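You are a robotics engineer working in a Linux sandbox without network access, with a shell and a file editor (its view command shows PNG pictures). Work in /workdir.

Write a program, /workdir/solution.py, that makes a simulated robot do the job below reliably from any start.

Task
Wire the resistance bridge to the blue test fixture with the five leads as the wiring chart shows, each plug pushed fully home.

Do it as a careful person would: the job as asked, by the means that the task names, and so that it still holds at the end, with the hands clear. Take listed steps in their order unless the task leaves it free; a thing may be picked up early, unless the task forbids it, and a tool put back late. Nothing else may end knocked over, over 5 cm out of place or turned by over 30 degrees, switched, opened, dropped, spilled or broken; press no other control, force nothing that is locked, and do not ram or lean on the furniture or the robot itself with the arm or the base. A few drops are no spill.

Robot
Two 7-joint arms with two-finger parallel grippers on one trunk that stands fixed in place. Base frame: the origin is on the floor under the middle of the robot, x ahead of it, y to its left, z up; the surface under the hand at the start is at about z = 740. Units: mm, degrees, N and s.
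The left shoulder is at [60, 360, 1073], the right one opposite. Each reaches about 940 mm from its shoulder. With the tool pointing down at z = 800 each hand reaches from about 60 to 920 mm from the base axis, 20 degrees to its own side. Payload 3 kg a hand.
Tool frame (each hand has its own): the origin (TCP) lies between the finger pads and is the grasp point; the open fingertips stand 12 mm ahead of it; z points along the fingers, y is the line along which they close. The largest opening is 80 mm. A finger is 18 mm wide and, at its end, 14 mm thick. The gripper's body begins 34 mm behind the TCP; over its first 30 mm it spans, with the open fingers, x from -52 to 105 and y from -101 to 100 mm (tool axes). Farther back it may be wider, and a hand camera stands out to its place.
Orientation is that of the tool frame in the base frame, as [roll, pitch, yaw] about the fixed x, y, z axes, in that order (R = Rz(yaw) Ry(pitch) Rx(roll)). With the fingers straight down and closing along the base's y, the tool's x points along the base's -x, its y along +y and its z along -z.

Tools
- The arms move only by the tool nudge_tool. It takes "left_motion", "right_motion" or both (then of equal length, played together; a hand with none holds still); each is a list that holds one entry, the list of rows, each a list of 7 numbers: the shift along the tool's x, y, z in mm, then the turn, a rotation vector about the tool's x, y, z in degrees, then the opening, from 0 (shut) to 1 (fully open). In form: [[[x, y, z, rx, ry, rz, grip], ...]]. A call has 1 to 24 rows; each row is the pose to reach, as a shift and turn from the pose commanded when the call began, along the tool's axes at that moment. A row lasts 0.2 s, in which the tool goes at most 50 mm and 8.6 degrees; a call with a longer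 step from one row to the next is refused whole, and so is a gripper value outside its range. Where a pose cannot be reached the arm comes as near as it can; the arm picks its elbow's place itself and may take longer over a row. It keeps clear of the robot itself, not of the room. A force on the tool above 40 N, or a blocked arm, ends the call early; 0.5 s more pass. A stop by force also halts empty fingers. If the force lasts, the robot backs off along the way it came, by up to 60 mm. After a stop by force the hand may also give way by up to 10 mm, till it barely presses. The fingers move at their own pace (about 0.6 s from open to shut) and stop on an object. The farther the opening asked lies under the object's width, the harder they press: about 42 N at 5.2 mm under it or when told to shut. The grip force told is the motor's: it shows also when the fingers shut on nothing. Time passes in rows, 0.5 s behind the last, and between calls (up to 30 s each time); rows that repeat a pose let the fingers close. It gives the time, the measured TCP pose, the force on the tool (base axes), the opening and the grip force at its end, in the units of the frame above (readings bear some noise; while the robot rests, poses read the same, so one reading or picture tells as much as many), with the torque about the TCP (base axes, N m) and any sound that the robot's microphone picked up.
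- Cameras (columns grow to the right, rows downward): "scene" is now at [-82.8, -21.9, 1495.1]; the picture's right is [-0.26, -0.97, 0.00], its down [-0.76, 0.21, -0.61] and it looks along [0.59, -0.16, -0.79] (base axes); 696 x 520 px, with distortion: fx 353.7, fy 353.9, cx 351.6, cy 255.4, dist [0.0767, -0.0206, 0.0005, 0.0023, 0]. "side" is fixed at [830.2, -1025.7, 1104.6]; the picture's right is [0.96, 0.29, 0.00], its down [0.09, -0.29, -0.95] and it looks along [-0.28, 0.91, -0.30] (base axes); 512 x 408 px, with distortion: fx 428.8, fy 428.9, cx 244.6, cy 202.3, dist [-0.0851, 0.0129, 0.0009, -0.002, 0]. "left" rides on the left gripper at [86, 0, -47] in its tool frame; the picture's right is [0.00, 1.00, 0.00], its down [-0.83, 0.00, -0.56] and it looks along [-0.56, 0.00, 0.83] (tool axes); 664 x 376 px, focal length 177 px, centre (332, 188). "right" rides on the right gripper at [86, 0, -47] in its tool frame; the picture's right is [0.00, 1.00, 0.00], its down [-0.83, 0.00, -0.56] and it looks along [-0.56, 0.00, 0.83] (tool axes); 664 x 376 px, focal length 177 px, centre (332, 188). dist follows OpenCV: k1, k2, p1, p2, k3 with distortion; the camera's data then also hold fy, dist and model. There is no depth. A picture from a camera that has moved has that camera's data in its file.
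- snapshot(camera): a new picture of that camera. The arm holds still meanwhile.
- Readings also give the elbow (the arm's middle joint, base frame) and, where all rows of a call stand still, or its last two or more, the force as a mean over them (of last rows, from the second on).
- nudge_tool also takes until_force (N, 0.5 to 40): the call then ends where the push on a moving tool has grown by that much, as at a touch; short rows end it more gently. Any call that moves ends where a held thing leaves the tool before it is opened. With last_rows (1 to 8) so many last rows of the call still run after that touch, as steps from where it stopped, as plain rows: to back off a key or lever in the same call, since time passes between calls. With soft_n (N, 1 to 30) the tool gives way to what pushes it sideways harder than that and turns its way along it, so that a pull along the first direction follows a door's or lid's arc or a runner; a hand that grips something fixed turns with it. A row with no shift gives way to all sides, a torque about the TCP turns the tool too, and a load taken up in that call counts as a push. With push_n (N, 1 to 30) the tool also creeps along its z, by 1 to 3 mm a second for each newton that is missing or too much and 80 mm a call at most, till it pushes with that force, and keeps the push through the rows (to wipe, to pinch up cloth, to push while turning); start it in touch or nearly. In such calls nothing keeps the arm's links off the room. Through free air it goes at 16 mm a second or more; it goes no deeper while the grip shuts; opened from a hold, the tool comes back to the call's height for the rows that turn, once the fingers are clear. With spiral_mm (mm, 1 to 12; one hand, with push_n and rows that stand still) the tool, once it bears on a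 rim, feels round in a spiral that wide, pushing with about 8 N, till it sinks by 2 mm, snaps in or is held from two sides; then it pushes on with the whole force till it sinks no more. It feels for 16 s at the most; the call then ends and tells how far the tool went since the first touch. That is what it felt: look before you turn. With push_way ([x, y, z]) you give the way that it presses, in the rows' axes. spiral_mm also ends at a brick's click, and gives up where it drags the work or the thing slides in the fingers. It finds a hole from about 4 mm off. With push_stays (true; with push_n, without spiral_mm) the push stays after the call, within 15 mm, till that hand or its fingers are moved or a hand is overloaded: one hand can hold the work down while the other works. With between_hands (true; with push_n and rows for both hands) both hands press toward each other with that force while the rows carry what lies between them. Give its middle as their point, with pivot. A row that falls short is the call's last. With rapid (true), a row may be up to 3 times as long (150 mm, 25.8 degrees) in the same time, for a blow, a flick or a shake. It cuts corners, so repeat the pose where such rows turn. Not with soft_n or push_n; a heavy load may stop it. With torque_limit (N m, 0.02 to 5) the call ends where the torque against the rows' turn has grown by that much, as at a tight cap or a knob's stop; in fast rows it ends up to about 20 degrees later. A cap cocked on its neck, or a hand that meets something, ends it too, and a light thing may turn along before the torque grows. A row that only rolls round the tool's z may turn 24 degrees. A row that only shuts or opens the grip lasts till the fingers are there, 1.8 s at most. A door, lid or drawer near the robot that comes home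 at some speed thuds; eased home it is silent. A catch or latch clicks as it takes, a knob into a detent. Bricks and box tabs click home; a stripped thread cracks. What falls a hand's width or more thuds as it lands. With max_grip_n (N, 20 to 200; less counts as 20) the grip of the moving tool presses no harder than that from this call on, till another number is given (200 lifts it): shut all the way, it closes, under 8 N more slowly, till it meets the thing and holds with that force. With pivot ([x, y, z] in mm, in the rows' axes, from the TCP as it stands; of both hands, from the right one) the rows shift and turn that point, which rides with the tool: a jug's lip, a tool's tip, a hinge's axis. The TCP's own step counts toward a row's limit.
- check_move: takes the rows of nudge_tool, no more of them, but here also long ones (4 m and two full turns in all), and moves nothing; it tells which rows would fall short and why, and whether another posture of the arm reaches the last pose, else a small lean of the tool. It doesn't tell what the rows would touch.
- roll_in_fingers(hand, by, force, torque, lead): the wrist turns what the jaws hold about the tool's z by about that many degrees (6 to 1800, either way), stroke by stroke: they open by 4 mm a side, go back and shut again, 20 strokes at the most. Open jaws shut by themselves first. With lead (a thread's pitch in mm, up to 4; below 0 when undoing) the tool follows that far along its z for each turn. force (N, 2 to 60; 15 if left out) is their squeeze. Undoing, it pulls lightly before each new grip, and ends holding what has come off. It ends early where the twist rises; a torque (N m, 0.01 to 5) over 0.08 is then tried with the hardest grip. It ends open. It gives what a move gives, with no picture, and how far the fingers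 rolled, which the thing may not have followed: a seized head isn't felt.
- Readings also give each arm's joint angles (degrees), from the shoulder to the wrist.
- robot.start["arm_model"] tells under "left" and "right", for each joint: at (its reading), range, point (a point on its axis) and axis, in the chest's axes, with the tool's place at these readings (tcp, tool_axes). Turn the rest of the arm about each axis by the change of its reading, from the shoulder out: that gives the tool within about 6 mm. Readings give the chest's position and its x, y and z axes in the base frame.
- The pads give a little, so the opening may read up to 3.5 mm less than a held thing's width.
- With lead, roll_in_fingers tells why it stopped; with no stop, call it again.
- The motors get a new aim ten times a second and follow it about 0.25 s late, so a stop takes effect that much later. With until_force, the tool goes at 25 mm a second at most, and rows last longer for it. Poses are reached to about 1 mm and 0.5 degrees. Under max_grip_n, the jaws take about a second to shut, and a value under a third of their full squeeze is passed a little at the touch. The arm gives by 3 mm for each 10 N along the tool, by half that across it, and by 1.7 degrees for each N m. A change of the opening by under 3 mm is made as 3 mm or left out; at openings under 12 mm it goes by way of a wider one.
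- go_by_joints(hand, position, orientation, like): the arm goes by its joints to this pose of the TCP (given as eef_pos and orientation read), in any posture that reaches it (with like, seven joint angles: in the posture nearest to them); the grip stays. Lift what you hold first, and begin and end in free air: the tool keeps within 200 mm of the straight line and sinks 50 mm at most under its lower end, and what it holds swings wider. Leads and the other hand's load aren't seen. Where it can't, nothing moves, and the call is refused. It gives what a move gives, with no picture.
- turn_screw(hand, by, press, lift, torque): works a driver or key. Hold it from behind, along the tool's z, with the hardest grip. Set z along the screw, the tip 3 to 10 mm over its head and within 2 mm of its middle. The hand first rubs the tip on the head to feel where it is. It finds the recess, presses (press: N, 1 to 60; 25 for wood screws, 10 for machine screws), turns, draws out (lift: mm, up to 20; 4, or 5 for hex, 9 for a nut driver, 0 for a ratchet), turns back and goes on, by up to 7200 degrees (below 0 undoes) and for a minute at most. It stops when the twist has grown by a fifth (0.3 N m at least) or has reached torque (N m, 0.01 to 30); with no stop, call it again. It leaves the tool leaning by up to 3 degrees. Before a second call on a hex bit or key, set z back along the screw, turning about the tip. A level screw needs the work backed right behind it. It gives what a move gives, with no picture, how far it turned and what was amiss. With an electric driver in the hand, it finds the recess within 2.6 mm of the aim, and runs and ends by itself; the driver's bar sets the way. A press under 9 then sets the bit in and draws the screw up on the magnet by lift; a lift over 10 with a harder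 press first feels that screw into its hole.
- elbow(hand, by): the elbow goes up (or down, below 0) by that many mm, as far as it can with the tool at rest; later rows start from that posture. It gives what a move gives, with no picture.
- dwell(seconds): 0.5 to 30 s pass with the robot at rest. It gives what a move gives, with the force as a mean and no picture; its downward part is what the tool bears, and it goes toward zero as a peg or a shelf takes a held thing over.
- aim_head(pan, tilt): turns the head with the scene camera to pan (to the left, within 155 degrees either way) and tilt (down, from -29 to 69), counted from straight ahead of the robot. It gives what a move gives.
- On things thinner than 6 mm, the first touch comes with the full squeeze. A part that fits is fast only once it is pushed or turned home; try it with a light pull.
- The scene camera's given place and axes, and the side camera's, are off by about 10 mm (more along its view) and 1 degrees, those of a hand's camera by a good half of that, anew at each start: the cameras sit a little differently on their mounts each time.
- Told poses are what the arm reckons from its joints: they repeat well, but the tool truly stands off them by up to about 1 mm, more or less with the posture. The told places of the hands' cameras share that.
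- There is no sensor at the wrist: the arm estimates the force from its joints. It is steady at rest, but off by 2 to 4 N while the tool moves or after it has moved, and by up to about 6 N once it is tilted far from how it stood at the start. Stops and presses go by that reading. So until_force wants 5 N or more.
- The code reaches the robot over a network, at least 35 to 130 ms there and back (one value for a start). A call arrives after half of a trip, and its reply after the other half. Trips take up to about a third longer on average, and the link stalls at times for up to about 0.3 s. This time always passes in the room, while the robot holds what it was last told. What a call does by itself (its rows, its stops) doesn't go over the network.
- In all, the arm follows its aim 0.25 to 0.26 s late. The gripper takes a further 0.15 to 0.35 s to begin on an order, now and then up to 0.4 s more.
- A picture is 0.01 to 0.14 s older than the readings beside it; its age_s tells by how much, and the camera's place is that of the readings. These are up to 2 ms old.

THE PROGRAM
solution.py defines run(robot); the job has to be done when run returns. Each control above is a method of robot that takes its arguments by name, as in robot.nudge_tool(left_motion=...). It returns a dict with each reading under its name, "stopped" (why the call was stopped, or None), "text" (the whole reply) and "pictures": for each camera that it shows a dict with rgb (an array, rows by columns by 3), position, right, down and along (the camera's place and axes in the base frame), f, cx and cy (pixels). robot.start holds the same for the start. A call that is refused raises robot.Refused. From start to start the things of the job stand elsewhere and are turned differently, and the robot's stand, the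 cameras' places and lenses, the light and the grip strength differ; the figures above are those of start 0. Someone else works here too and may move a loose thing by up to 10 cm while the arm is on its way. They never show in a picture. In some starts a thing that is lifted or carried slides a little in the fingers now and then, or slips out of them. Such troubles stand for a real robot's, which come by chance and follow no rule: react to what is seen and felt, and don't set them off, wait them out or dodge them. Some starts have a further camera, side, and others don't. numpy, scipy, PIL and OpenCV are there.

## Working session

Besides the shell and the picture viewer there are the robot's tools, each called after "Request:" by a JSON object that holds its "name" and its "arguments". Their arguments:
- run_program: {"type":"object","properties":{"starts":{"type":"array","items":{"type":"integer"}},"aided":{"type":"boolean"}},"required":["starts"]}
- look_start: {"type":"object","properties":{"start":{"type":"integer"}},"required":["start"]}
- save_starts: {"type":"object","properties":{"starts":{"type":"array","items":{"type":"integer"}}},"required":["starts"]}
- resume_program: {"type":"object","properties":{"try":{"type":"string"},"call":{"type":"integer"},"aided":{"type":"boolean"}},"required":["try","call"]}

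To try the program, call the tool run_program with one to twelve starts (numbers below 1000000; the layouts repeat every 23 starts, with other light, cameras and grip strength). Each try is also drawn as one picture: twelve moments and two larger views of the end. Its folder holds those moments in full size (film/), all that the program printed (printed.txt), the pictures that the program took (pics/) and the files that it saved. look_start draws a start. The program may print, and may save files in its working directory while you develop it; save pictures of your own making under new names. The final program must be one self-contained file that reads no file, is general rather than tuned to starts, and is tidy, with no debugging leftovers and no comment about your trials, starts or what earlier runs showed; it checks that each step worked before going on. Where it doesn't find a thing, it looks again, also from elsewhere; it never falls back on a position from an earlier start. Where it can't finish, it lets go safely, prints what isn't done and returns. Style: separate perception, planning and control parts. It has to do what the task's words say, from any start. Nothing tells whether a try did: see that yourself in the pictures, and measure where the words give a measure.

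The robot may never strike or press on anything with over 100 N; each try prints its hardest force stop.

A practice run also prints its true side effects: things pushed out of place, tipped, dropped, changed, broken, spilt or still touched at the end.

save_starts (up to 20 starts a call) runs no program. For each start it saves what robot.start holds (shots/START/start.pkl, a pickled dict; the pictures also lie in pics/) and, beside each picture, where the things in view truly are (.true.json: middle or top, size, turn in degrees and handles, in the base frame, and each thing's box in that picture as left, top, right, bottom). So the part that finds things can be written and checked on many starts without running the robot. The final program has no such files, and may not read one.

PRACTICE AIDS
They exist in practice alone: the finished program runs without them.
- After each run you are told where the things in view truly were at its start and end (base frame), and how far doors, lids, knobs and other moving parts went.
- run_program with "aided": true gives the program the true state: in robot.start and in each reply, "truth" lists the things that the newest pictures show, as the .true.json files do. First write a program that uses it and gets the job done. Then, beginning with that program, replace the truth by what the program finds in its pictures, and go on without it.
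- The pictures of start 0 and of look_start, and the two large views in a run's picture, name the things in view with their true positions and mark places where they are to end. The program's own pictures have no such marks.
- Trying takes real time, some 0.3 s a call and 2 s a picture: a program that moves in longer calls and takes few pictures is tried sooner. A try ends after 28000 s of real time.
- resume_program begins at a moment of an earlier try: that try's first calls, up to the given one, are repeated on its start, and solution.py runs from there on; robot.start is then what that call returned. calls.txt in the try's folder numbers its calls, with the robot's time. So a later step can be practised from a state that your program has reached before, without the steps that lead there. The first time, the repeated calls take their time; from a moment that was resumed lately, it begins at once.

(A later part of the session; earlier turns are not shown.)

```bash
cd /workdir && ls && cat mk.sh && wc -l src/* && cat src/a_geometry.py src/b_sockets.py
```

```text
aid.py
base.py
cal.pkl
chk.py
dbg.py
dbg2.py
e1.py
e10.py
e11.py
e2.py
e3.py
e4.py
e5.py
e6.py
e7.py
e8.py
e9.py
ed.py
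kin.py
lib.py
log.txt
mk.sh
mont.py
pics
pushes.py
runs
shots
sl.sh
solution.py
src
src_018
start0
t1.py
t10.py
t11.py
t12.py
t13.py
t14.py
t15.py
t16.py
t17.py
t18.py
t19.py
t2.py
t20.py
t21.py
t22.py
t23.py
t24.py
t25.py
t26.py
t27.py
t28.py
t29.py
t3.py
t30.py
t31.py
t32.py
t33.py
t34.py
t35.py
t4.py
t5.py
t6.py
t7.py
t8.py
t9.py
tl.py
tr.sh
truthlib.py
v
views.py
#!/bin/bash
cat src/[a-y]_*.py dbg.py "$@" > solution.py
  181 src/a_geometry.py
  172 src/b_sockets.py
  276 src/c_leads.py
  139 src/d_print.py
  264 src/h_plan.py
  122 src/m_arm.py
  135 src/n_scout.py
  249 src/p_hand.py
  203 src/q_job.py
 1741 total
"""Wires the resistance bridge to the test fixture as the wiring chart shows.

The right hand does the work with its own camera.  Lengths are in mm, angles
in degrees, and all places are in the robot's base frame.
"""
import itertools
from dataclasses import dataclass, field, replace

import cv2
import numpy as np
from scipy import ndimage
from scipy.optimize import least_squares
from scipy.spatial import cKDTree
from scipy.spatial.transform import Rotation

# =============================================================================
# The things, and geometry
# =============================================================================

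COLOURS = ("red", "yellow", "green", "blue", "black")
NOMINAL_TABLE = 740.0
SOCKET_HEIGHT = 40.0
SOCKET_PITCH = 42.0
SOCKET_RADIUS = 8.0
BRIDGE, FIXTURE = 0, 1
BOX_NAMES = ("bridge", "fixture")
PLUG_RADIUS = 6.5
PIN_TIP, BODY_FRONT, BODY_BACK, PLUG_END = 28.5, 10.5, -17.5, -28.5   # along a plug, from its middle
FOOT = (96.0, 16.0)     # the front feet of a box, to either side and inwards from its middle socket
WRIST_MIDDLE = 20.0
UP = np.array([0.0, 0.0, 1.0])


class Unfinished(Exception):
    """The job can't be carried on."""


def unit(vector):
    vector = np.asarray(vector, float)
    return vector / np.linalg.norm(vector)


def direction(heading):
    angle = np.radians(heading)
    return np.stack([np.cos(angle), np.sin(angle), 0.0 * angle], axis=-1)


def heading_of(vector):
    return np.degrees(np.arctan2(vector[1], vector[0]))


def wrap(angle):
    return (angle + 180.0) % 360.0 - 180.0


def unwound(heading):
    """A heading as it lies within the range of the wrist."""
    return WRIST_MIDDLE + wrap(heading - WRIST_MIDDLE)


def turned(rotation_vector):
    return Rotation.from_rotvec(rotation_vector, degrees=True).as_matrix()


def hand_axes(heading, lean):
    """Tool axes with the camera behind and the fingers leaning towards the heading."""
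    ahead, angle = direction(heading), np.radians(lean)
    z = ahead * np.sin(angle) - UP * np.cos(angle)
    x = -ahead * np.cos(angle) - UP * np.sin(angle)
    return np.column_stack([x, np.cross(z, x), z])


@dataclass
class Pose:
    """A place of the TCP, with the heading and lean of hand_axes."""
    position: np.ndarray
    heading: float
    lean: float

    @property
    def axes(self):
        return hand_axes(self.heading, self.lean)

    def shifted(self, shift):
        return Pose(self.position + shift, self.heading, self.lean)

    def at_height(self, height):
        return self.shifted((height - self.position[2]) * UP)

    def towards(self, other, share):
        return Pose(self.position + share * (other.position - self.position),
                    self.heading + share * (other.heading - self.heading),
                    self.lean + share * (other.lean - self.lean))


@dataclass
class Panel:
    """A row of five sockets: its middle, and the heading that leads into them."""
    middle: np.ndarray
    heading: float

    @property
    def inward(self):
        return direction(self.heading)

    @property
    def right(self):
        return direction(self.heading - 90.0)

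    def socket(self, index):
        return self.middle + (index - 2) * SOCKET_PITCH * self.right

    def point(self, right, inward, height):
        """A place given from the foot of the middle socket."""
        return self.middle + right * self.right + inward * self.inward + (height - SOCKET_HEIGHT) * UP

    def local(self, points):
        axes = np.column_stack([self.right, self.inward, UP])
        return (np.asarray(points) - self.middle) @ axes + SOCKET_HEIGHT * UP


@dataclass
class Block:
    """An upright box, given by its limits in a panel's frame."""
    frame: Panel
    low: tuple
    high: tuple

    def distance(self, points):
        """Distance of points from the box, below 0 inside it."""
        local = self.frame.local(points)
        beyond = np.maximum(self.low - local, local - self.high)
        return np.linalg.norm(np.maximum(beyond, 0), axis=-1) + np.minimum(beyond.max(axis=-1), 0)

    def hides(self, eye, points):
        """Whether the box stands between the eye and each point."""
        start = self.frame.local(eye)
        rays = self.frame.local(points) - start + 1e-6
        near, far = (self.low - start) / rays, (self.high - start) / rays
        entry, leave = np.minimum(near, far).max(axis=-1), np.maximum(near, far).min(axis=-1)
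        return (entry < leave) & (entry < 1) & (leave > 0)


@dataclass
class Plug:
    """A loose plug: its middle, the heading of its pin, how well it was seen, and how far its pin dips."""
    colour: str
    middle: np.ndarray
    heading: float
    score: float = 0.0
    dip: float = 0.0

    def along(self, distance):
        angle = np.radians(self.dip)
        return self.middle + distance * (np.cos(angle) * direction(self.heading) - np.sin(angle) * UP)


@dataclass
class Bench:
    """What is known of the work place.  The frame is the bridge's front as first found."""
    frame: Panel
    panels: list
    white: np.ndarray = field(default_factory=lambda: np.ones(3))
    plugged: dict = field(default_factory=dict)

    @property
    def table(self):
        return self.frame.middle[2] - SOCKET_HEIGHT

    def boxes(self):
        return [Block(self.panels[BRIDGE], (-113, 0, 0), (113, 150, 105)),
                Block(self.panels[FIXTURE], (-116, 0, 0), (116, 150, 82))]

    def plugged_sockets(self, box):
        return [index for number, index in self.plugged if number == box]

    def seated_plugs(self, bottom=SOCKET_HEIGHT - 7):
        return [Block(self.panels[number], ((index - 2) * SOCKET_PITCH - 7, -42, bottom),
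                      ((index - 2) * SOCKET_PITCH + 7, 0, SOCKET_HEIGHT + 7))
                for number, index in self.plugged]


# =============================================================================
# Perception: pictures, sockets and the camera's mount
# =============================================================================

class Mount:
    """How the hand camera truly sits against its told place, in its own axes."""

    def __init__(self, turn=(0, 0, 0), shift=(0, 0, 0)):
        self.turn, self.shift = np.array(turn, float), np.array(shift, float)
        self.rotation = turned(self.turn)


class View:
    """A picture with the place of its camera."""

    def __init__(self, picture, mount, opening=80.0):
        self.opening = opening
        self.rgb = np.asarray(picture["rgb"], np.float32)
        self.grey = self.rgb.mean(axis=2)
        self.focal = float(picture["f"])
        self.centre = np.array([picture["cx"], picture["cy"]], float) - 0.5
        self.told_position = np.array(picture["position"], float)
        axes = np.column_stack([picture["right"], picture["down"], picture["along"]])
        self.told_axes = Rotation.from_matrix(axes).as_matrix()
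        self.set_mount(mount)

    def set_mount(self, mount):
        self.position = self.told_position + self.told_axes @ mount.shift
        self.axes = self.told_axes @ mount.rotation

    def project(self, points):
        seen = (np.asarray(points) - self.position) @ self.axes
        depth = np.where(seen[..., 2:] > 1.0, seen[..., 2:], 1e-3)
        return seen[..., :2] / depth * self.focal + self.centre

    def at_height(self, pixels, height):
        """Where the rays of these pixels meet a level plane; NaN if they don't."""
        flat = (np.asarray(pixels, float) - self.centre) / self.focal
        rays = np.concatenate([flat, np.ones_like(flat[..., :1])], axis=-1) @ self.axes.T
        with np.errstate(divide="ignore", invalid="ignore"):
            reach = (height - self.position[2]) / rays[..., 2:]
        return self.position + np.where(reach > 0, reach, np.nan) * rays

    def sample(self, image, points):
        """The image's values at a 2-D array of places; NaN outside the picture."""
        pixels = np.clip(self.project(points), -1e4, 1e4).astype(np.float32)
        return cv2.remap(image, pixels[..., 0], pixels[..., 1], cv2.INTER_LINEAR,
                         borderMode=cv2.BORDER_CONSTANT, borderValue=(np.nan,) * 3)


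def dark_spots(view):
    """Pixels at the middles of small, compact dark patches on a light ground."""
    grey = cv2.GaussianBlur(view.grey, (0, 0), 0.6)
    ground = cv2.morphologyEx(grey, cv2.MORPH_CLOSE, np.ones((25, 25), np.uint8))
    spots = []
    for level in (0.55, 0.65, 0.75):
        count, _, stats, middles = cv2.connectedComponentsWithStats((grey < level * ground).astype(np.uint8))
        for (_, _, width, height, area), middle in zip(stats[1:], middles[1:]):
            if 6 <= area <= 900 and area > 0.45 * width * height and max(width, height) < 3.5 * min(width, height):
                if all(np.hypot(*(middle - other)) > 2 for other in spots):
                    spots.append(middle)
    return np.array(spots).reshape(-1, 2)


def socket_outline(view, panel, index):
    """The pixel at the middle of a socket's dark disc near its expected place, or None."""
    angles = np.linspace(0, 2 * np.pi, 32, endpoint=False)
    spokes = np.column_stack([np.cos(angles), np.sin(angles)])
    radii = np.arange(5.0, 11.6, 0.25)
    plane = np.array([panel.right, UP])
    steps = np.arange(-18.0, 18.1, 0.5)
    grid = np.stack(np.meshgrid(steps, steps), axis=-1)
    patch = view.sample(view.grey, panel.socket(index) + grid @ plane)
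    if not np.isfinite(patch).all():
        return None
    inner = np.hypot(*grid[14:-14, 14:-14].transpose(2, 0, 1))
    template = np.clip(inner - SOCKET_RADIUS + 0.5, 0, 1).astype(np.float32)
    match = cv2.matchTemplate(patch, template, cv2.TM_CCOEFF_NORMED, mask=(inner <= 11).astype(np.float32))
    row, column = np.unravel_index(np.nanargmax(match), match.shape)
    middle = np.array([column - 14, row - 14]) * 0.5
    for _ in range(2):
        rays = view.sample(view.grey, panel.socket(index) + (middle + spokes[:, None] * radii[:, None]) @ plane)
        dark, light = np.median(rays[:, :4]), np.median(rays[:, -6:])
        if not dark < 0.7 * light:
            return None
        edge = radii[0] - 0.125 + 0.25 * np.clip((light - rays) / (light - dark), 0, 1).sum(axis=1)
        clean = (np.abs(rays[:, -6:].mean(axis=1) - light) < 0.3 * (light - dark)) & (rays[:, 0] < (dark + light) / 2)
        if clean.sum() < 24:
            return None
        terms = np.column_stack([spokes, np.ones(len(spokes))])[clean]
        fit = np.linalg.lstsq(terms, edge[clean], rcond=None)[0]
        middle = middle + fit[:2]
    if abs(fit[2] - SOCKET_RADIUS) > 1.3 or np.std(terms @ fit - edge[clean]) > 0.6:
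        return None
    return view.project(panel.socket(index) + middle @ plane)


def sight_sockets(view, panel):
    """The sockets of a panel that a picture shows plainly, as (index, pixel)."""
    if (panel.middle - view.position) @ panel.inward < 30:
        return []
    found = [(index, socket_outline(view, panel, index)) for index in range(5)]
    return [(index, pixel) for index, pixel in found if pixel is not None]


def find_panels(view, table):
    """All rows of five sockets in a picture."""
    places = view.at_height(dark_spots(view), table + SOCKET_HEIGHT)
    places = places[np.linalg.norm(places - view.position, axis=1) < 800]
    if len(places) < 5:
        return []
    tree, rows = cKDTree(places), []
    for first, last in tree.query_pairs(4.5 * SOCKET_PITCH):
        span = places[last] - places[first]
        if np.linalg.norm(span) < 3.6 * SOCKET_PITCH:
            continue
        misses, members = tree.query(places[first] + np.outer(np.arange(5) / 4, span))
        if misses.max() > 4.0:
            continue
        panel = Panel(places[members].mean(axis=0), heading_of(span) + 90.0)
        if (panel.middle - view.position) @ panel.inward < 0:
            panel.heading = wrap(panel.heading + 180.0)
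        rows.append((len(sight_sockets(view, panel)), -misses.sum(), panel))
    panels = []
    for plain, _, panel in sorted(rows, key=lambda row: row[:2], reverse=True):
        if plain >= 3 and all(np.linalg.norm(panel.middle - other.middle) > 150 for other in panels):
            panels.append(panel)
    return panels


def calibrate(views, panels, mount):
    """Fits the camera's mount and the panels to the sockets that several views show."""
    for view in views:
        view.set_mount(mount)
    sightings = [(view, number, index, pixel) for view in views for number, panel in enumerate(panels)
                 for index, pixel in sight_sockets(view, panel)]

    def unpack(values):
        rows = values[7:].reshape(-1, 3)
        return (Mount(values[:3], values[3:6]),
                [Panel(np.array([x, y, values[6]]), heading) for x, y, heading in rows])

    def errors(values):
        trial, rows = unpack(values)
        for view in views:
            view.set_mount(trial)
        misses = [view.project(rows[number].socket(index)) - pixel for view, number, index, pixel in sightings]
        return np.concatenate(misses + [0.2 * values[:3], 0.04 * values[3:6]])

    guess = np.concatenate([mount.turn, mount.shift, [panels[0].middle[2]]]
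                           + [[*panel.middle[:2], panel.heading] for panel in panels])
    fit = least_squares(errors, guess, loss="soft_l1", f_scale=0.5)
    return (*unpack(fit.x), errors(fit.x)[:-6].reshape(-1, 2))



def median_colour(view, places):
    return np.nanmedian(view.sample(view.rgb, places).reshape(-1, 3), axis=0)


def blueness(view, panel):
    """How blue the case is above a row of sockets."""
    red, _, blue = median_colour(view, panel.point(np.arange(-100.0, 100.0)[None, :, None], 10.0, 78.0))
    return (blue - red) / (blue + red)


def mat_colour(view, frame):
    """The light's tint, from the grey mat in front of the panels."""
    colour = median_colour(view, frame.point(np.arange(-250.0, 250.0, 5.0)[None, :, None],
                                             np.arange(-200.0, -60.0, 5.0)[:, None, None], 0.0))
    return colour / colour.mean()
```

```bash
cd /workdir && cat src/c_leads.py src/d_print.py
```

```text
# =============================================================================
# Perception: leads and plugs
# =============================================================================

def ramp(values, low, high):
    return np.clip((values - low) / (high - low), 0.0, 1.0)


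def colour_shares(rgb):
    """How much each pixel of a white-balanced image looks like each bright lead."""
    red, green, blue = np.moveaxis(rgb / (rgb.max(axis=-1, keepdims=True) + 6.0), -1, 0)
    return {"red": ramp(red - np.maximum(green, blue), 0.2, 0.45),
            "yellow": ramp(np.minimum(red, green) - blue, 0.24, 0.44),
            "green": ramp(green - np.maximum(red, blue), 0.08, 0.24),
            "blue": ramp(blue - red, 0.32, 0.5)}


def behind_hand(view, points):
    """Whether points are out of the picture or may be hidden by the fingers."""
    column, row = np.moveaxis(view.project(points) - view.centre, -1, 0)
    reach = (view.opening / 2 + 14) * 1.8 + 20 + 1.1 * (row - 42)
    return (row > 140) | (row < -186) | (np.abs(column) > 330) | ((row > 42) & (np.abs(column) < reach))


class TopView:
    """A patch of the table seen from straight above, pieced together from views."""

    def __init__(self, views, bench, low, high, step):
        self.views, self.frame, self.low, self.step = views, bench.frame, np.array(low, float), step
        self.eye = views[0].position if len(views) == 1 else None
        right, inward = np.meshgrid(*(np.arange(a, b, step) for a, b in zip(low, high)))
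        self.places = self.frame.point(right[..., None], inward[..., None], PLUG_RADIUS - 1.0)
        nearest = np.full(right.shape, np.inf)
        self.shares = {name: np.zeros(right.shape, np.float32) for name in COLOURS + ("pin",)}
        for view in views:
            hidden = behind_hand(view, self.places)
            for block in bench.boxes() + bench.seated_plugs():
                hidden |= Block(block.frame, np.subtract(block.low, 2), np.add(block.high, 2)).hides(
                    view.position, self.places)
            distance = np.where(hidden, np.inf, np.linalg.norm(self.places - view.position, axis=-1))
            rgb = np.nan_to_num(view.sample(view.rgb, self.places)) / bench.white.astype(np.float32)
            for name, share in self.classify(rgb, hidden).items():
                np.copyto(self.shares[name], share, where=distance < nearest, casting="unsafe")
            nearest = np.minimum(nearest, distance)
        self.seen = np.isfinite(nearest)

    def disc(self, width):
        size = 2 * int(width / self.step / 2) + 1
        return cv2.getStructuringElement(cv2.MORPH_ELLIPSE, (size, size))

    def classify(self, rgb, hidden):
        rgb = cv2.GaussianBlur(rgb, (0, 0), 0.6 / self.step) + 1.0
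        shares = colour_shares(rgb)
        lightest, darkest = rgb.max(axis=-1), rgb.min(axis=-1)
        other = hidden | (sum(shares.values()) > 0.3)
        mat = np.where(other, np.median(lightest[~other]), lightest)
        ground = cv2.medianBlur(np.clip(mat, 1, 255).astype(np.uint8), 2 * int(25 / self.step) + 1)
        shares["black"] = np.clip(np.log(ground / lightest) / 0.35, -0.2, 2.0)
        light, long = np.clip(np.log(darkest / ground) / 0.5, -0.4, 1.5), np.ones((1, int(35 / self.step)), np.uint8)
        edges = np.maximum(*(cv2.morphologyEx(light, cv2.MORPH_OPEN, line) for line in (long, long.T)))
        shares["pin"] = light - np.maximum(edges, 0)
        return shares

    def pixels(self, points):
        """Where points show.  With a single view, their height counts."""
        if self.eye is not None:
            rays = points - self.eye
            points = self.eye + rays * (self.places[0, 0, 2] - self.eye[2]) / rays[..., 2:]
        return (self.frame.local(points)[..., :2] - self.low) / self.step

    def value(self, image, points):
        column, row = np.moveaxis(self.pixels(points), -1, 0)
        return ndimage.map_coordinates(image, [row, column], order=1)

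    def pin_mask(self):
        share = self.shares["pin"]
        return (cv2.morphologyEx(share, cv2.MORPH_TOPHAT, self.disc(8)) > 0.4) & (share > 0.15)

    def lead_mask(self, colour):
        """Where a lead of this colour shows.  Black must stand out from shadows."""
        share = self.shares[colour]
        if colour == "black":
            share = cv2.morphologyEx(share, cv2.MORPH_TOPHAT, self.disc(17))
        return cv2.morphologyEx((share > 0.6).astype(np.uint8), cv2.MORPH_OPEN, self.disc(2.5)) > 0


# What tells a plug from above.  Each cue is a strip that has to stand out against one or two
# others; a strip is (back, front, from, to) along and across the plug.
PLUG_CUES = (
    ("lead", (-16, 9, 3.5, 6), [(-16, 9, 8, 10)]),
    ("lead", (-16, 9, -6, -3.5), [(-16, 9, -10, -8)]),
    ("lead", (5, 9, -5, 5), [(12, 16, -5, 5)]),
    ("lead", (-16.5, -12, -6, 6), [(-29, -23, 5, 7), (-29, -23, -7, -5)]),
    ("lead", (-40, -22, -1, 1), [(-40, -26, 5, 7), (-40, -26, -7, -5)]),
    ("pin", (12.5, 26, -0.8, 0.8), [(12.5, 26, 3.5, 5.5), (12.5, 26, -5.5, -3.5)]),
)


def plug_scores(top, colour, middles, headings, dips=0.0):
    """How much it looks as if a plug lay at each of these poses, from 0 to 1."""
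    dips = np.radians(dips + 0.0 * headings)[:, None]
    axes = np.cos(dips) * direction(headings) - np.sin(dips) * UP
    sides = np.cross(axes, -UP if top.eye is None else middles - top.eye)
    origins = top.pixels(middles)
    lengthwise, crosswise = (top.pixels(middles + way / np.linalg.norm(way, axis=1, keepdims=True)) - origins
                             for way in (axes, sides))
    maps = np.stack([origins, lengthwise, crosswise], axis=-1).transpose(1, 0, 2).astype(np.float32)

    def mean(image, strip):
        along, across = np.meshgrid(np.linspace(*strip[:2], 5), np.linspace(*strip[2:], 4))
        columns, rows = maps @ np.array([np.ones(along.size), along.ravel(), across.ravel()], np.float32)
        return cv2.remap(image, columns, rows, cv2.INTER_LINEAR).mean(axis=1)

    logs = []
    for kind, strip, others in PLUG_CUES:
        image = top.shares[colour if kind == "lead" else kind]
        contrasts = [mean(image, strip) - mean(image, other) for other in others]
        contrast = np.min(contrasts, axis=0)
        if kind == "lead":
            contrast = (contrast + np.mean(contrasts, axis=0)) / 2
        logs.append(np.log(0.04 + np.tanh(1.3 * np.maximum(contrast, 0))))
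    return np.exp(np.mean(logs, axis=0))


def refine_plug(tops, plug):
    """The best pose near that of the plug, with its score.  Two views also give its height and dip."""
    near, lifts = range(-3, 4), range(-3, 4) if len(tops) > 1 else [0]
    grid = np.array(list(itertools.product((-2, 0, 2), near, near, lifts, lifts)), float)
    for size in (1.0, 1.0, 0.5, 0.3, 0.15):
        steps = size * grid * [1.5, 0.7, 2.0, 1.0, 3.5]
        middles = plug.along(steps[:, :1]) + steps[:, 1:2] * direction(plug.heading + 90) + steps[:, 3:4] * UP
        headings, dips = plug.heading + steps[:, 2], plug.dip + steps[:, 4]
        scores = np.mean([plug_scores(top, plug.colour, middles, headings, dips) for top in tops], axis=0)
        best = np.argmax(scores)
        plug = Plug(plug.colour, middles[best], wrap(headings[best]), float(scores[best]), dips[best])
    return plug


def resting(plug, table):
    """A plug's pose from two views, brought in line with how a plug can lie.

    Its shadow and its drooping cable make the back of a plug look low, most of all a black one.
    """
    bias, doubt = (6.0, 3.5) if plug.colour == "black" else (1.8, 2.2)
    dip = plug.dip + bias if abs(plug.dip + bias) > doubt else 0.0
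    height = table + PLUG_RADIUS + (BODY_FRONT if dip > 0 else BODY_BACK) * np.sin(np.radians(dip))
    on_cable = plug.middle[2] > height + 2.8
    return replace(plug, middle=plug.middle if on_cable else np.append(plug.middle[:2], height), dip=dip)


def guesses_by_body(top, colour, count):
    """Coarse matches for a plug, searched wherever its colour is thick."""
    stride = max(1, round(2.0 / top.step))
    body = cv2.GaussianBlur(top.shares[colour], (0, 0), 4.0 / top.step)[::stride, ::stride]
    seeds = top.places[::stride, ::stride][body > (0.3 if colour == "black" else 0.6)][:30000] + UP
    if len(seeds) == 0:
        return
    headings = np.arange(0.0, 360.0, 10.0)
    scores = np.array([plug_scores(top, colour, seeds, np.full(len(seeds), heading)) for heading in headings])
    best = scores.max(axis=0)
    for _ in range(count):
        peak = np.argmax(best)
        if best[peak] > 0.1:
            yield Plug(colour, seeds[peak], headings[np.argmax(scores[:, peak])])
        best[np.linalg.norm(seeds - seeds[peak], axis=1) < 25] = 0


def guesses_by_pin(top, colour):
    """A plug at either end of each bright streak that could be a pin."""
    _, labels = cv2.connectedComponents(top.pin_mask().astype(np.uint8))
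    for label in np.nonzero(np.bincount(labels.ravel())[1:] * top.step ** 2 > 18)[0] + 1:
        places = top.places[labels == label]
        middle = places.mean(axis=0)
        axis = np.linalg.svd(places - middle, full_matrices=False)[2][0]
        if 8 < np.ptp(places @ axis) < 24:
            for way in (axis, -axis):
                yield Plug(colour, middle - (PIN_TIP + BODY_FRONT) / 2 * way + UP, heading_of(way))


def find_plugs(top, colour, count):
    """The best few matches for a loose plug of this colour, best first."""
    guesses = itertools.chain(guesses_by_body(top, colour, count + 3), guesses_by_pin(top, colour))
    plugs = []
    for plug in sorted((refine_plug([top], guess) for guess in guesses), key=lambda plug: -plug.score):
        if all(np.linalg.norm(plug.middle - better.middle) > 18 for better in plugs):
            plugs.append(plug)
    return plugs[:count]


def trace_cable(top, plug, length=420.0, stride=10.0):
    """Points along the cable, from the plug's end on."""
    share = cv2.GaussianBlur(top.lead_mask(plug.colour).astype(np.float32), (0, 0), 1.5 / top.step)
    bends = np.arange(-24.0, 24.1, 3.0)
    paths = plug.along(PLUG_END)[None, None]
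    headings, scores = np.array([plug.heading + 180.0]), np.zeros(1)
    for _ in range(int(length / stride)):
        turns = (headings[:, None] + bends).ravel()
        parents = np.repeat(np.arange(len(paths)), len(bends))
        steps = stride * direction(turns)
        probes = paths[parents, -1][:, None] + steps[:, None] * np.array([0.33, 0.67, 1.0])[:, None]
        gains = scores[parents] + top.value(share, probes).mean(axis=1) - np.tile((bends / 35) ** 2, len(paths))
        order = np.argsort(-gains)
        cells = np.round(np.column_stack([probes[order, -1, :2] / 1.5, turns[order] / 8]))
        keep = order[np.sort(np.unique(cells, axis=0, return_index=True)[1])[:120]]
        paths = np.concatenate([paths[parents[keep]], probes[keep, -1:]], axis=1)
        headings, scores = turns[keep], gains[keep]
    return paths[0]


def shows_at(top, colour, places):
    return top.value(cv2.dilate(top.lead_mask(colour).astype(np.float32), top.disc(5)), places) > 0.5


def cable_end(top, other):
    """Follows a cable from its other plug to where it is last seen, and gives the way back from there."""
    path = trace_cable(top, other, 480.0)
    runs = np.nonzero(np.convolve(shows_at(top, other.colour, path), np.ones(3), "valid") == 3)[0]
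    return path[:runs[-1] + 3][::-1] if len(runs) else None


def lead_bulk(top):
    """Where each lead lies: 1 for its cable and 4 for a plug."""
    def graded(mask):
        _, labels, stats, _ = cv2.connectedComponentsWithStats(cv2.morphologyEx(mask, cv2.MORPH_OPEN, top.disc(9)))
        plugs = (labels > 0) & (stats[labels, cv2.CC_STAT_AREA] * top.step ** 2 > 150)
        return (mask + 3 * plugs).astype(np.float32)

    bulk = {name: graded(top.lead_mask(name).astype(np.uint8)) for name in COLOURS[:4]}
    casters = np.sqrt(sum(bulk.values())) + 2.0 * top.pin_mask() + 6.0 * ~top.seen
    shadow = cv2.GaussianBlur(casters.astype(np.float32), (0, 0), 4.5 / top.step)
    dark = cv2.morphologyEx(top.shares["black"] - 1.3 * shadow, cv2.MORPH_TOPHAT, top.disc(31))
    dark = ((dark > 0.85) & (top.shares["black"] > 1.0) & (shadow < 1.0)).astype(np.uint8)
    dark &= cv2.erode(top.seen.astype(np.uint8), top.disc(56))
    dark = cv2.morphologyEx(dark, cv2.MORPH_CLOSE, top.disc(8)) | (top.lead_mask("black") & (shadow < 0.05))
    bulk["black"] = graded(cv2.morphologyEx(dark, cv2.MORPH_OPEN, top.disc(2.5)))
    return bulk


def lead_clutter(top, colour):
    """What the leads of other colours put in the way of the fingers."""
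    bulk, pins = lead_bulk(top), top.pin_mask()
    clutter = np.max([bulk[name] for name in COLOURS if name != colour], axis=0)
    _, labels = cv2.connectedComponents(pins.astype(np.uint8))
    touching = np.isin(labels, labels[cv2.dilate(clutter, top.disc(9)) > 1])
    return np.maximum(clutter, 2 * (pins & touching & (cv2.dilate(clutter, top.disc(46)) > 1)), dtype=np.float32)


def bright_colour(rgb):
    """The bright colour that most of these white-balanced pixels have, or None."""
    shares = {name: share.mean() for name, share in colour_shares(np.nan_to_num(rgb)).items()}
    return max(shares, key=shares.get) if max(shares.values()) > 0.45 else None


def seated_colour(view, bench, box, index):
    """The colour of the plug in a socket, or None, from a picture of the panel from in front and above."""
    panel, right = bench.panels[box], (index - 2) * SOCKET_PITCH
    body = view.sample(view.rgb, panel.point(right + np.arange(-3.0, 3.1)[None, :, None],
                                             np.arange(-26.0, -14.0)[:, None, None], SOCKET_HEIGHT))
    paper = median_colour(view, panel.point(np.arange(-100.0, 100.0)[None, :, None], 0.0, 48.0))
    return bright_colour(body / bench.white) or ("black" if np.median(body) < 0.5 * paper.mean() else None)


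def held_colour(view, bench, hand, back):
    """The colour of the plug between the fingers, given the place of its body's back."""
    steps = np.arange(-3.0, 3.1, 0.5)
    places = back + steps[None, :, None] * hand.axes[:, 1] + steps[:, None, None] * UP
    return bright_colour(view.sample(view.rgb, places) / bench.white) or "black"


def likeliest_ends(top, plugs, count):
    """Of several matches for a plug, those that look best and have a long cable behind them."""
    def merit(plug):
        mask = cv2.dilate(top.lead_mask(plug.colour).astype(np.float32), top.disc(3))
        return plug.score + 0.3 * top.value(mask, trace_cable(top, plug, 150.0)).mean()
    return sorted(plugs, key=merit, reverse=True)[:count]

# =============================================================================
# Perception: the print on the panels, and the wiring chart
# =============================================================================

def blur_within(image, mask, sigma):
    weight = cv2.GaussianBlur(mask.astype(np.float32), (0, 0), sigma)
    return cv2.GaussianBlur(np.where(mask, image, 0).astype(np.float32), (0, 0), sigma) / (weight + 1e-4)


def ink_of(grey, size):
    """How much darker than the paper around it each pixel is."""
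    grey = cv2.GaussianBlur(np.nan_to_num(grey), (0, 0), 1.0) + 1.0
    return 1.0 - grey / cv2.morphologyEx(grey, cv2.MORPH_CLOSE, np.ones((size, size), np.uint8))


def lettering(ink):
    """The word in a patch of ink, brought to a standard size for comparison."""
    weights = ramp(ink, 0.35 * ink.max(), 0.6 * ink.max() + 1e-6) + 1e-9
    grids = []
    for axis, count in ((1, 20), (0, 48)):
        profile = weights.sum(axis=axis)
        first, last = np.interp([0.02, 0.98], np.cumsum(profile) / profile.sum(), np.arange(len(profile)) + 0.5)
        margin = (last - first) / count * 3
        grids.append(np.linspace(first - margin, last + margin, count))
    word = cv2.GaussianBlur(ndimage.map_coordinates(ink, np.meshgrid(*grids, indexing="ij"), order=1), (0, 0), 0.8)
    return (word - word.mean()).ravel() / (word.std() * np.sqrt(word.size) + 1e-6)


class Face:
    """The print on a panel: the sockets' labels, and a pattern to find the panel again by."""

    HALF_WIDTH = 108.0
    HEIGHTS = np.arange(27.0, 67.0)

    def __init__(self, view, panel, label_heights):
        self.pattern, _ = self.strip(view, panel, 0.0)
        rights, heights = np.arange(-20.5, 20.6, 0.25), np.arange(*label_heights[::-1], -0.25)
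        self.labels = [lettering(ink_of(view.sample(view.grey, panel.point(
            (index - 2) * SOCKET_PITCH + rights[None, :, None], 0.0, heights[:, None, None])), 31))
            for index in range(5)]

    def strip(self, view, panel, margin):
        """The fine detail of a panel's print, seen square on at 1 mm a pixel, and where it shows."""
        rights = np.arange(-self.HALF_WIDTH - margin, self.HALF_WIDTH + margin + 0.5)
        places = panel.point(rights[None, :, None], 0.0, self.HEIGHTS[:, None, None])
        rgb = np.nan_to_num(view.sample(view.rgb, places)) + 1.0
        plain = ~behind_hand(view, places) & (rgb.min(axis=-1) > 0.55 * rgb.max(axis=-1))
        grey = rgb.mean(axis=-1)
        detail = blur_within(grey, plain, 1.0) / (blur_within(grey, plain, 5.0) + 1.0) - 1.0
        return np.where(plain, np.clip(detail, -0.3, 0.3), 0.0).astype(np.float32), plain.astype(np.float32)

    def uncovered(self, plugged):
        """The part of the pattern that plugs in these sockets leave in view."""
        sockets = np.round(np.arange(-self.HALF_WIDTH, self.HALF_WIDTH + 0.5) / SOCKET_PITCH).clip(-2, 2) + 2
        return ~(np.isin(sockets, plugged) & (self.HEIGHTS[:, None] < SOCKET_HEIGHT + 11))

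    def match(self, view, panel, margin, uncovered):
        """The panel shifted along its row to where the pattern fits best, after the score."""
        strip, plain = self.strip(view, panel, margin)
        pattern = self.pattern * uncovered
        overlap, seen, own = (cv2.matchTemplate(image, weights, cv2.TM_CCORR)[0] for image, weights in (
            (strip, pattern), (strip ** 2, uncovered.astype(np.float32)), (plain, pattern ** 2)))
        floor = 0.1 * (pattern ** 2).sum()
        scores = overlap / np.sqrt((seen + floor) * (own + floor))
        scores -= 0.04 * ramp(np.abs(np.arange(len(scores)) - margin), 15, 30)
        peak = int(np.argmax(scores[1:-1])) + 1
        before, top, after = scores[peak - 1:peak + 2]
        shift = peak - margin + np.clip((before - after) / (2 * (before - 2 * top + after) - 1e-9), -1, 1)
        return float(top), Panel(panel.middle + shift * panel.right, panel.heading)

    def locate(self, view, panel, reach, plugged):
        """The score and pose of the best match within about that many mm before or behind the known pose."""
        step, count, margin, uncovered = 3.5, int(reach / 3.5), 110, self.uncovered(plugged)
        while step > 0.4:
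            trials = [Panel(panel.middle + depth * step * panel.inward, panel.heading + twist * step * 0.7)
                      for depth in range(-count, count + 1) for twist in range(-min(count, 8), min(count, 8) + 1)]
            score, panel = max((self.match(view, trial, margin, uncovered) for trial in trials),
                               key=lambda pair: pair[0])
            step, count, margin = step / 2, 1, 8
        return score, panel


def chart_bars(rgb, colour):
    """The ends of each possible bar of this colour on light paper; its thin middle may not show."""
    labels, _ = ndimage.label(colour_shares(rgb)[colour] > 0.2)
    paper, pieces, bars = rgb.min(axis=-1), [], []
    for label, (rows, columns) in enumerate(ndimage.find_objects(labels), 1):
        around = paper[max(rows.start - 6, 0):rows.stop + 6, max(columns.start - 6, 0):columns.stop + 6]
        if (labels[rows, columns] == label).sum() > 30 and np.median(around) > 0.75 * np.percentile(paper, 80):
            pieces.append(np.argwhere(labels == label))
    for pair in itertools.combinations_with_replacement(pieces, 2):
        rows, columns = np.concatenate(pair).T
        if max(45, 2.5 * np.ptp(rows)) < np.ptp(columns) < 150:
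            ends = np.array([columns.min() - 0.5, columns.max() + 0.5])
            bars.append(np.column_stack([ends, np.polyval(np.polyfit(columns, rows, 1), ends)]))
    return bars[:5]


def chart_frame(rgb):
    """The chart's colours from the top down, and the map from (share of a bar, row) to pixels."""
    bright, fits = COLOURS[:4], []
    for bars in itertools.product(*(chart_bars(rgb, colour) for colour in bright)):
        order = np.argsort([bar[:, 1].mean() for bar in bars])
        pixels = np.concatenate([bars[k] for k in order])
        for black in range(5):
            places = np.array([[end, row] for row in range(5) if row != black for end in (0, 1)], float)
            frame = cv2.findHomography(places, pixels)[0]
            if frame is None:
                continue
            error = np.abs(cv2.perspectiveTransform(places[None], frame)[0] - pixels).max()
            column, row = cv2.perspectiveTransform(np.array([[[0.1, black], [0.9, black]]]), frame)[0].T
            shade = ndimage.map_coordinates(rgb.max(axis=-1), [row, column], order=1, cval=255).max()
            names = [bright[k] for k in order]
            if error < 2.5:
                fits.append((shade + 20 * error, names[:black] + ["black"] + names[black:], frame))
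    return min(fits, key=lambda fit: fit[0])[1:] if fits else (None, None)


def read_chart(view, bench, faces):
    """For each colour its socket on the bridge and on the fixture; None if that isn't plain."""
    upright = cv2.GaussianBlur(view.rgb[::-1, ::-1] / bench.white.astype(np.float32), (0, 0), 0.6)
    colours, frame = chart_frame(upright)
    if colours is None:
        return None
    sockets = []
    for face, shares in zip(faces, (np.linspace(-0.76, -0.04, 180), np.linspace(1.06, 1.44, 110))):
        words = []
        for row in range(5):
            places = np.stack(np.meshgrid(shares, np.linspace(row - 0.48, row + 0.48, 60)), axis=-1)
            pixels = cv2.perspectiveTransform(places, frame).astype(np.float32)
            words.append(lettering(ink_of(cv2.remap(upright.mean(axis=-1), pixels, None, cv2.INTER_CUBIC), 51)))
        likeness = np.array(words) @ np.array(face.labels).T
        ranked = sorted(itertools.permutations(range(5)), key=lambda order: -likeness[range(5), order].sum())
        best, second = likeness[range(5), ranked[0]], likeness[range(5), ranked[1]]
        if best.min() < 0.7 or best.sum() - second.sum() < 0.1:
            return None
        sockets.append(ranked[0])
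    return dict(zip(colours, zip(*sockets)))
```

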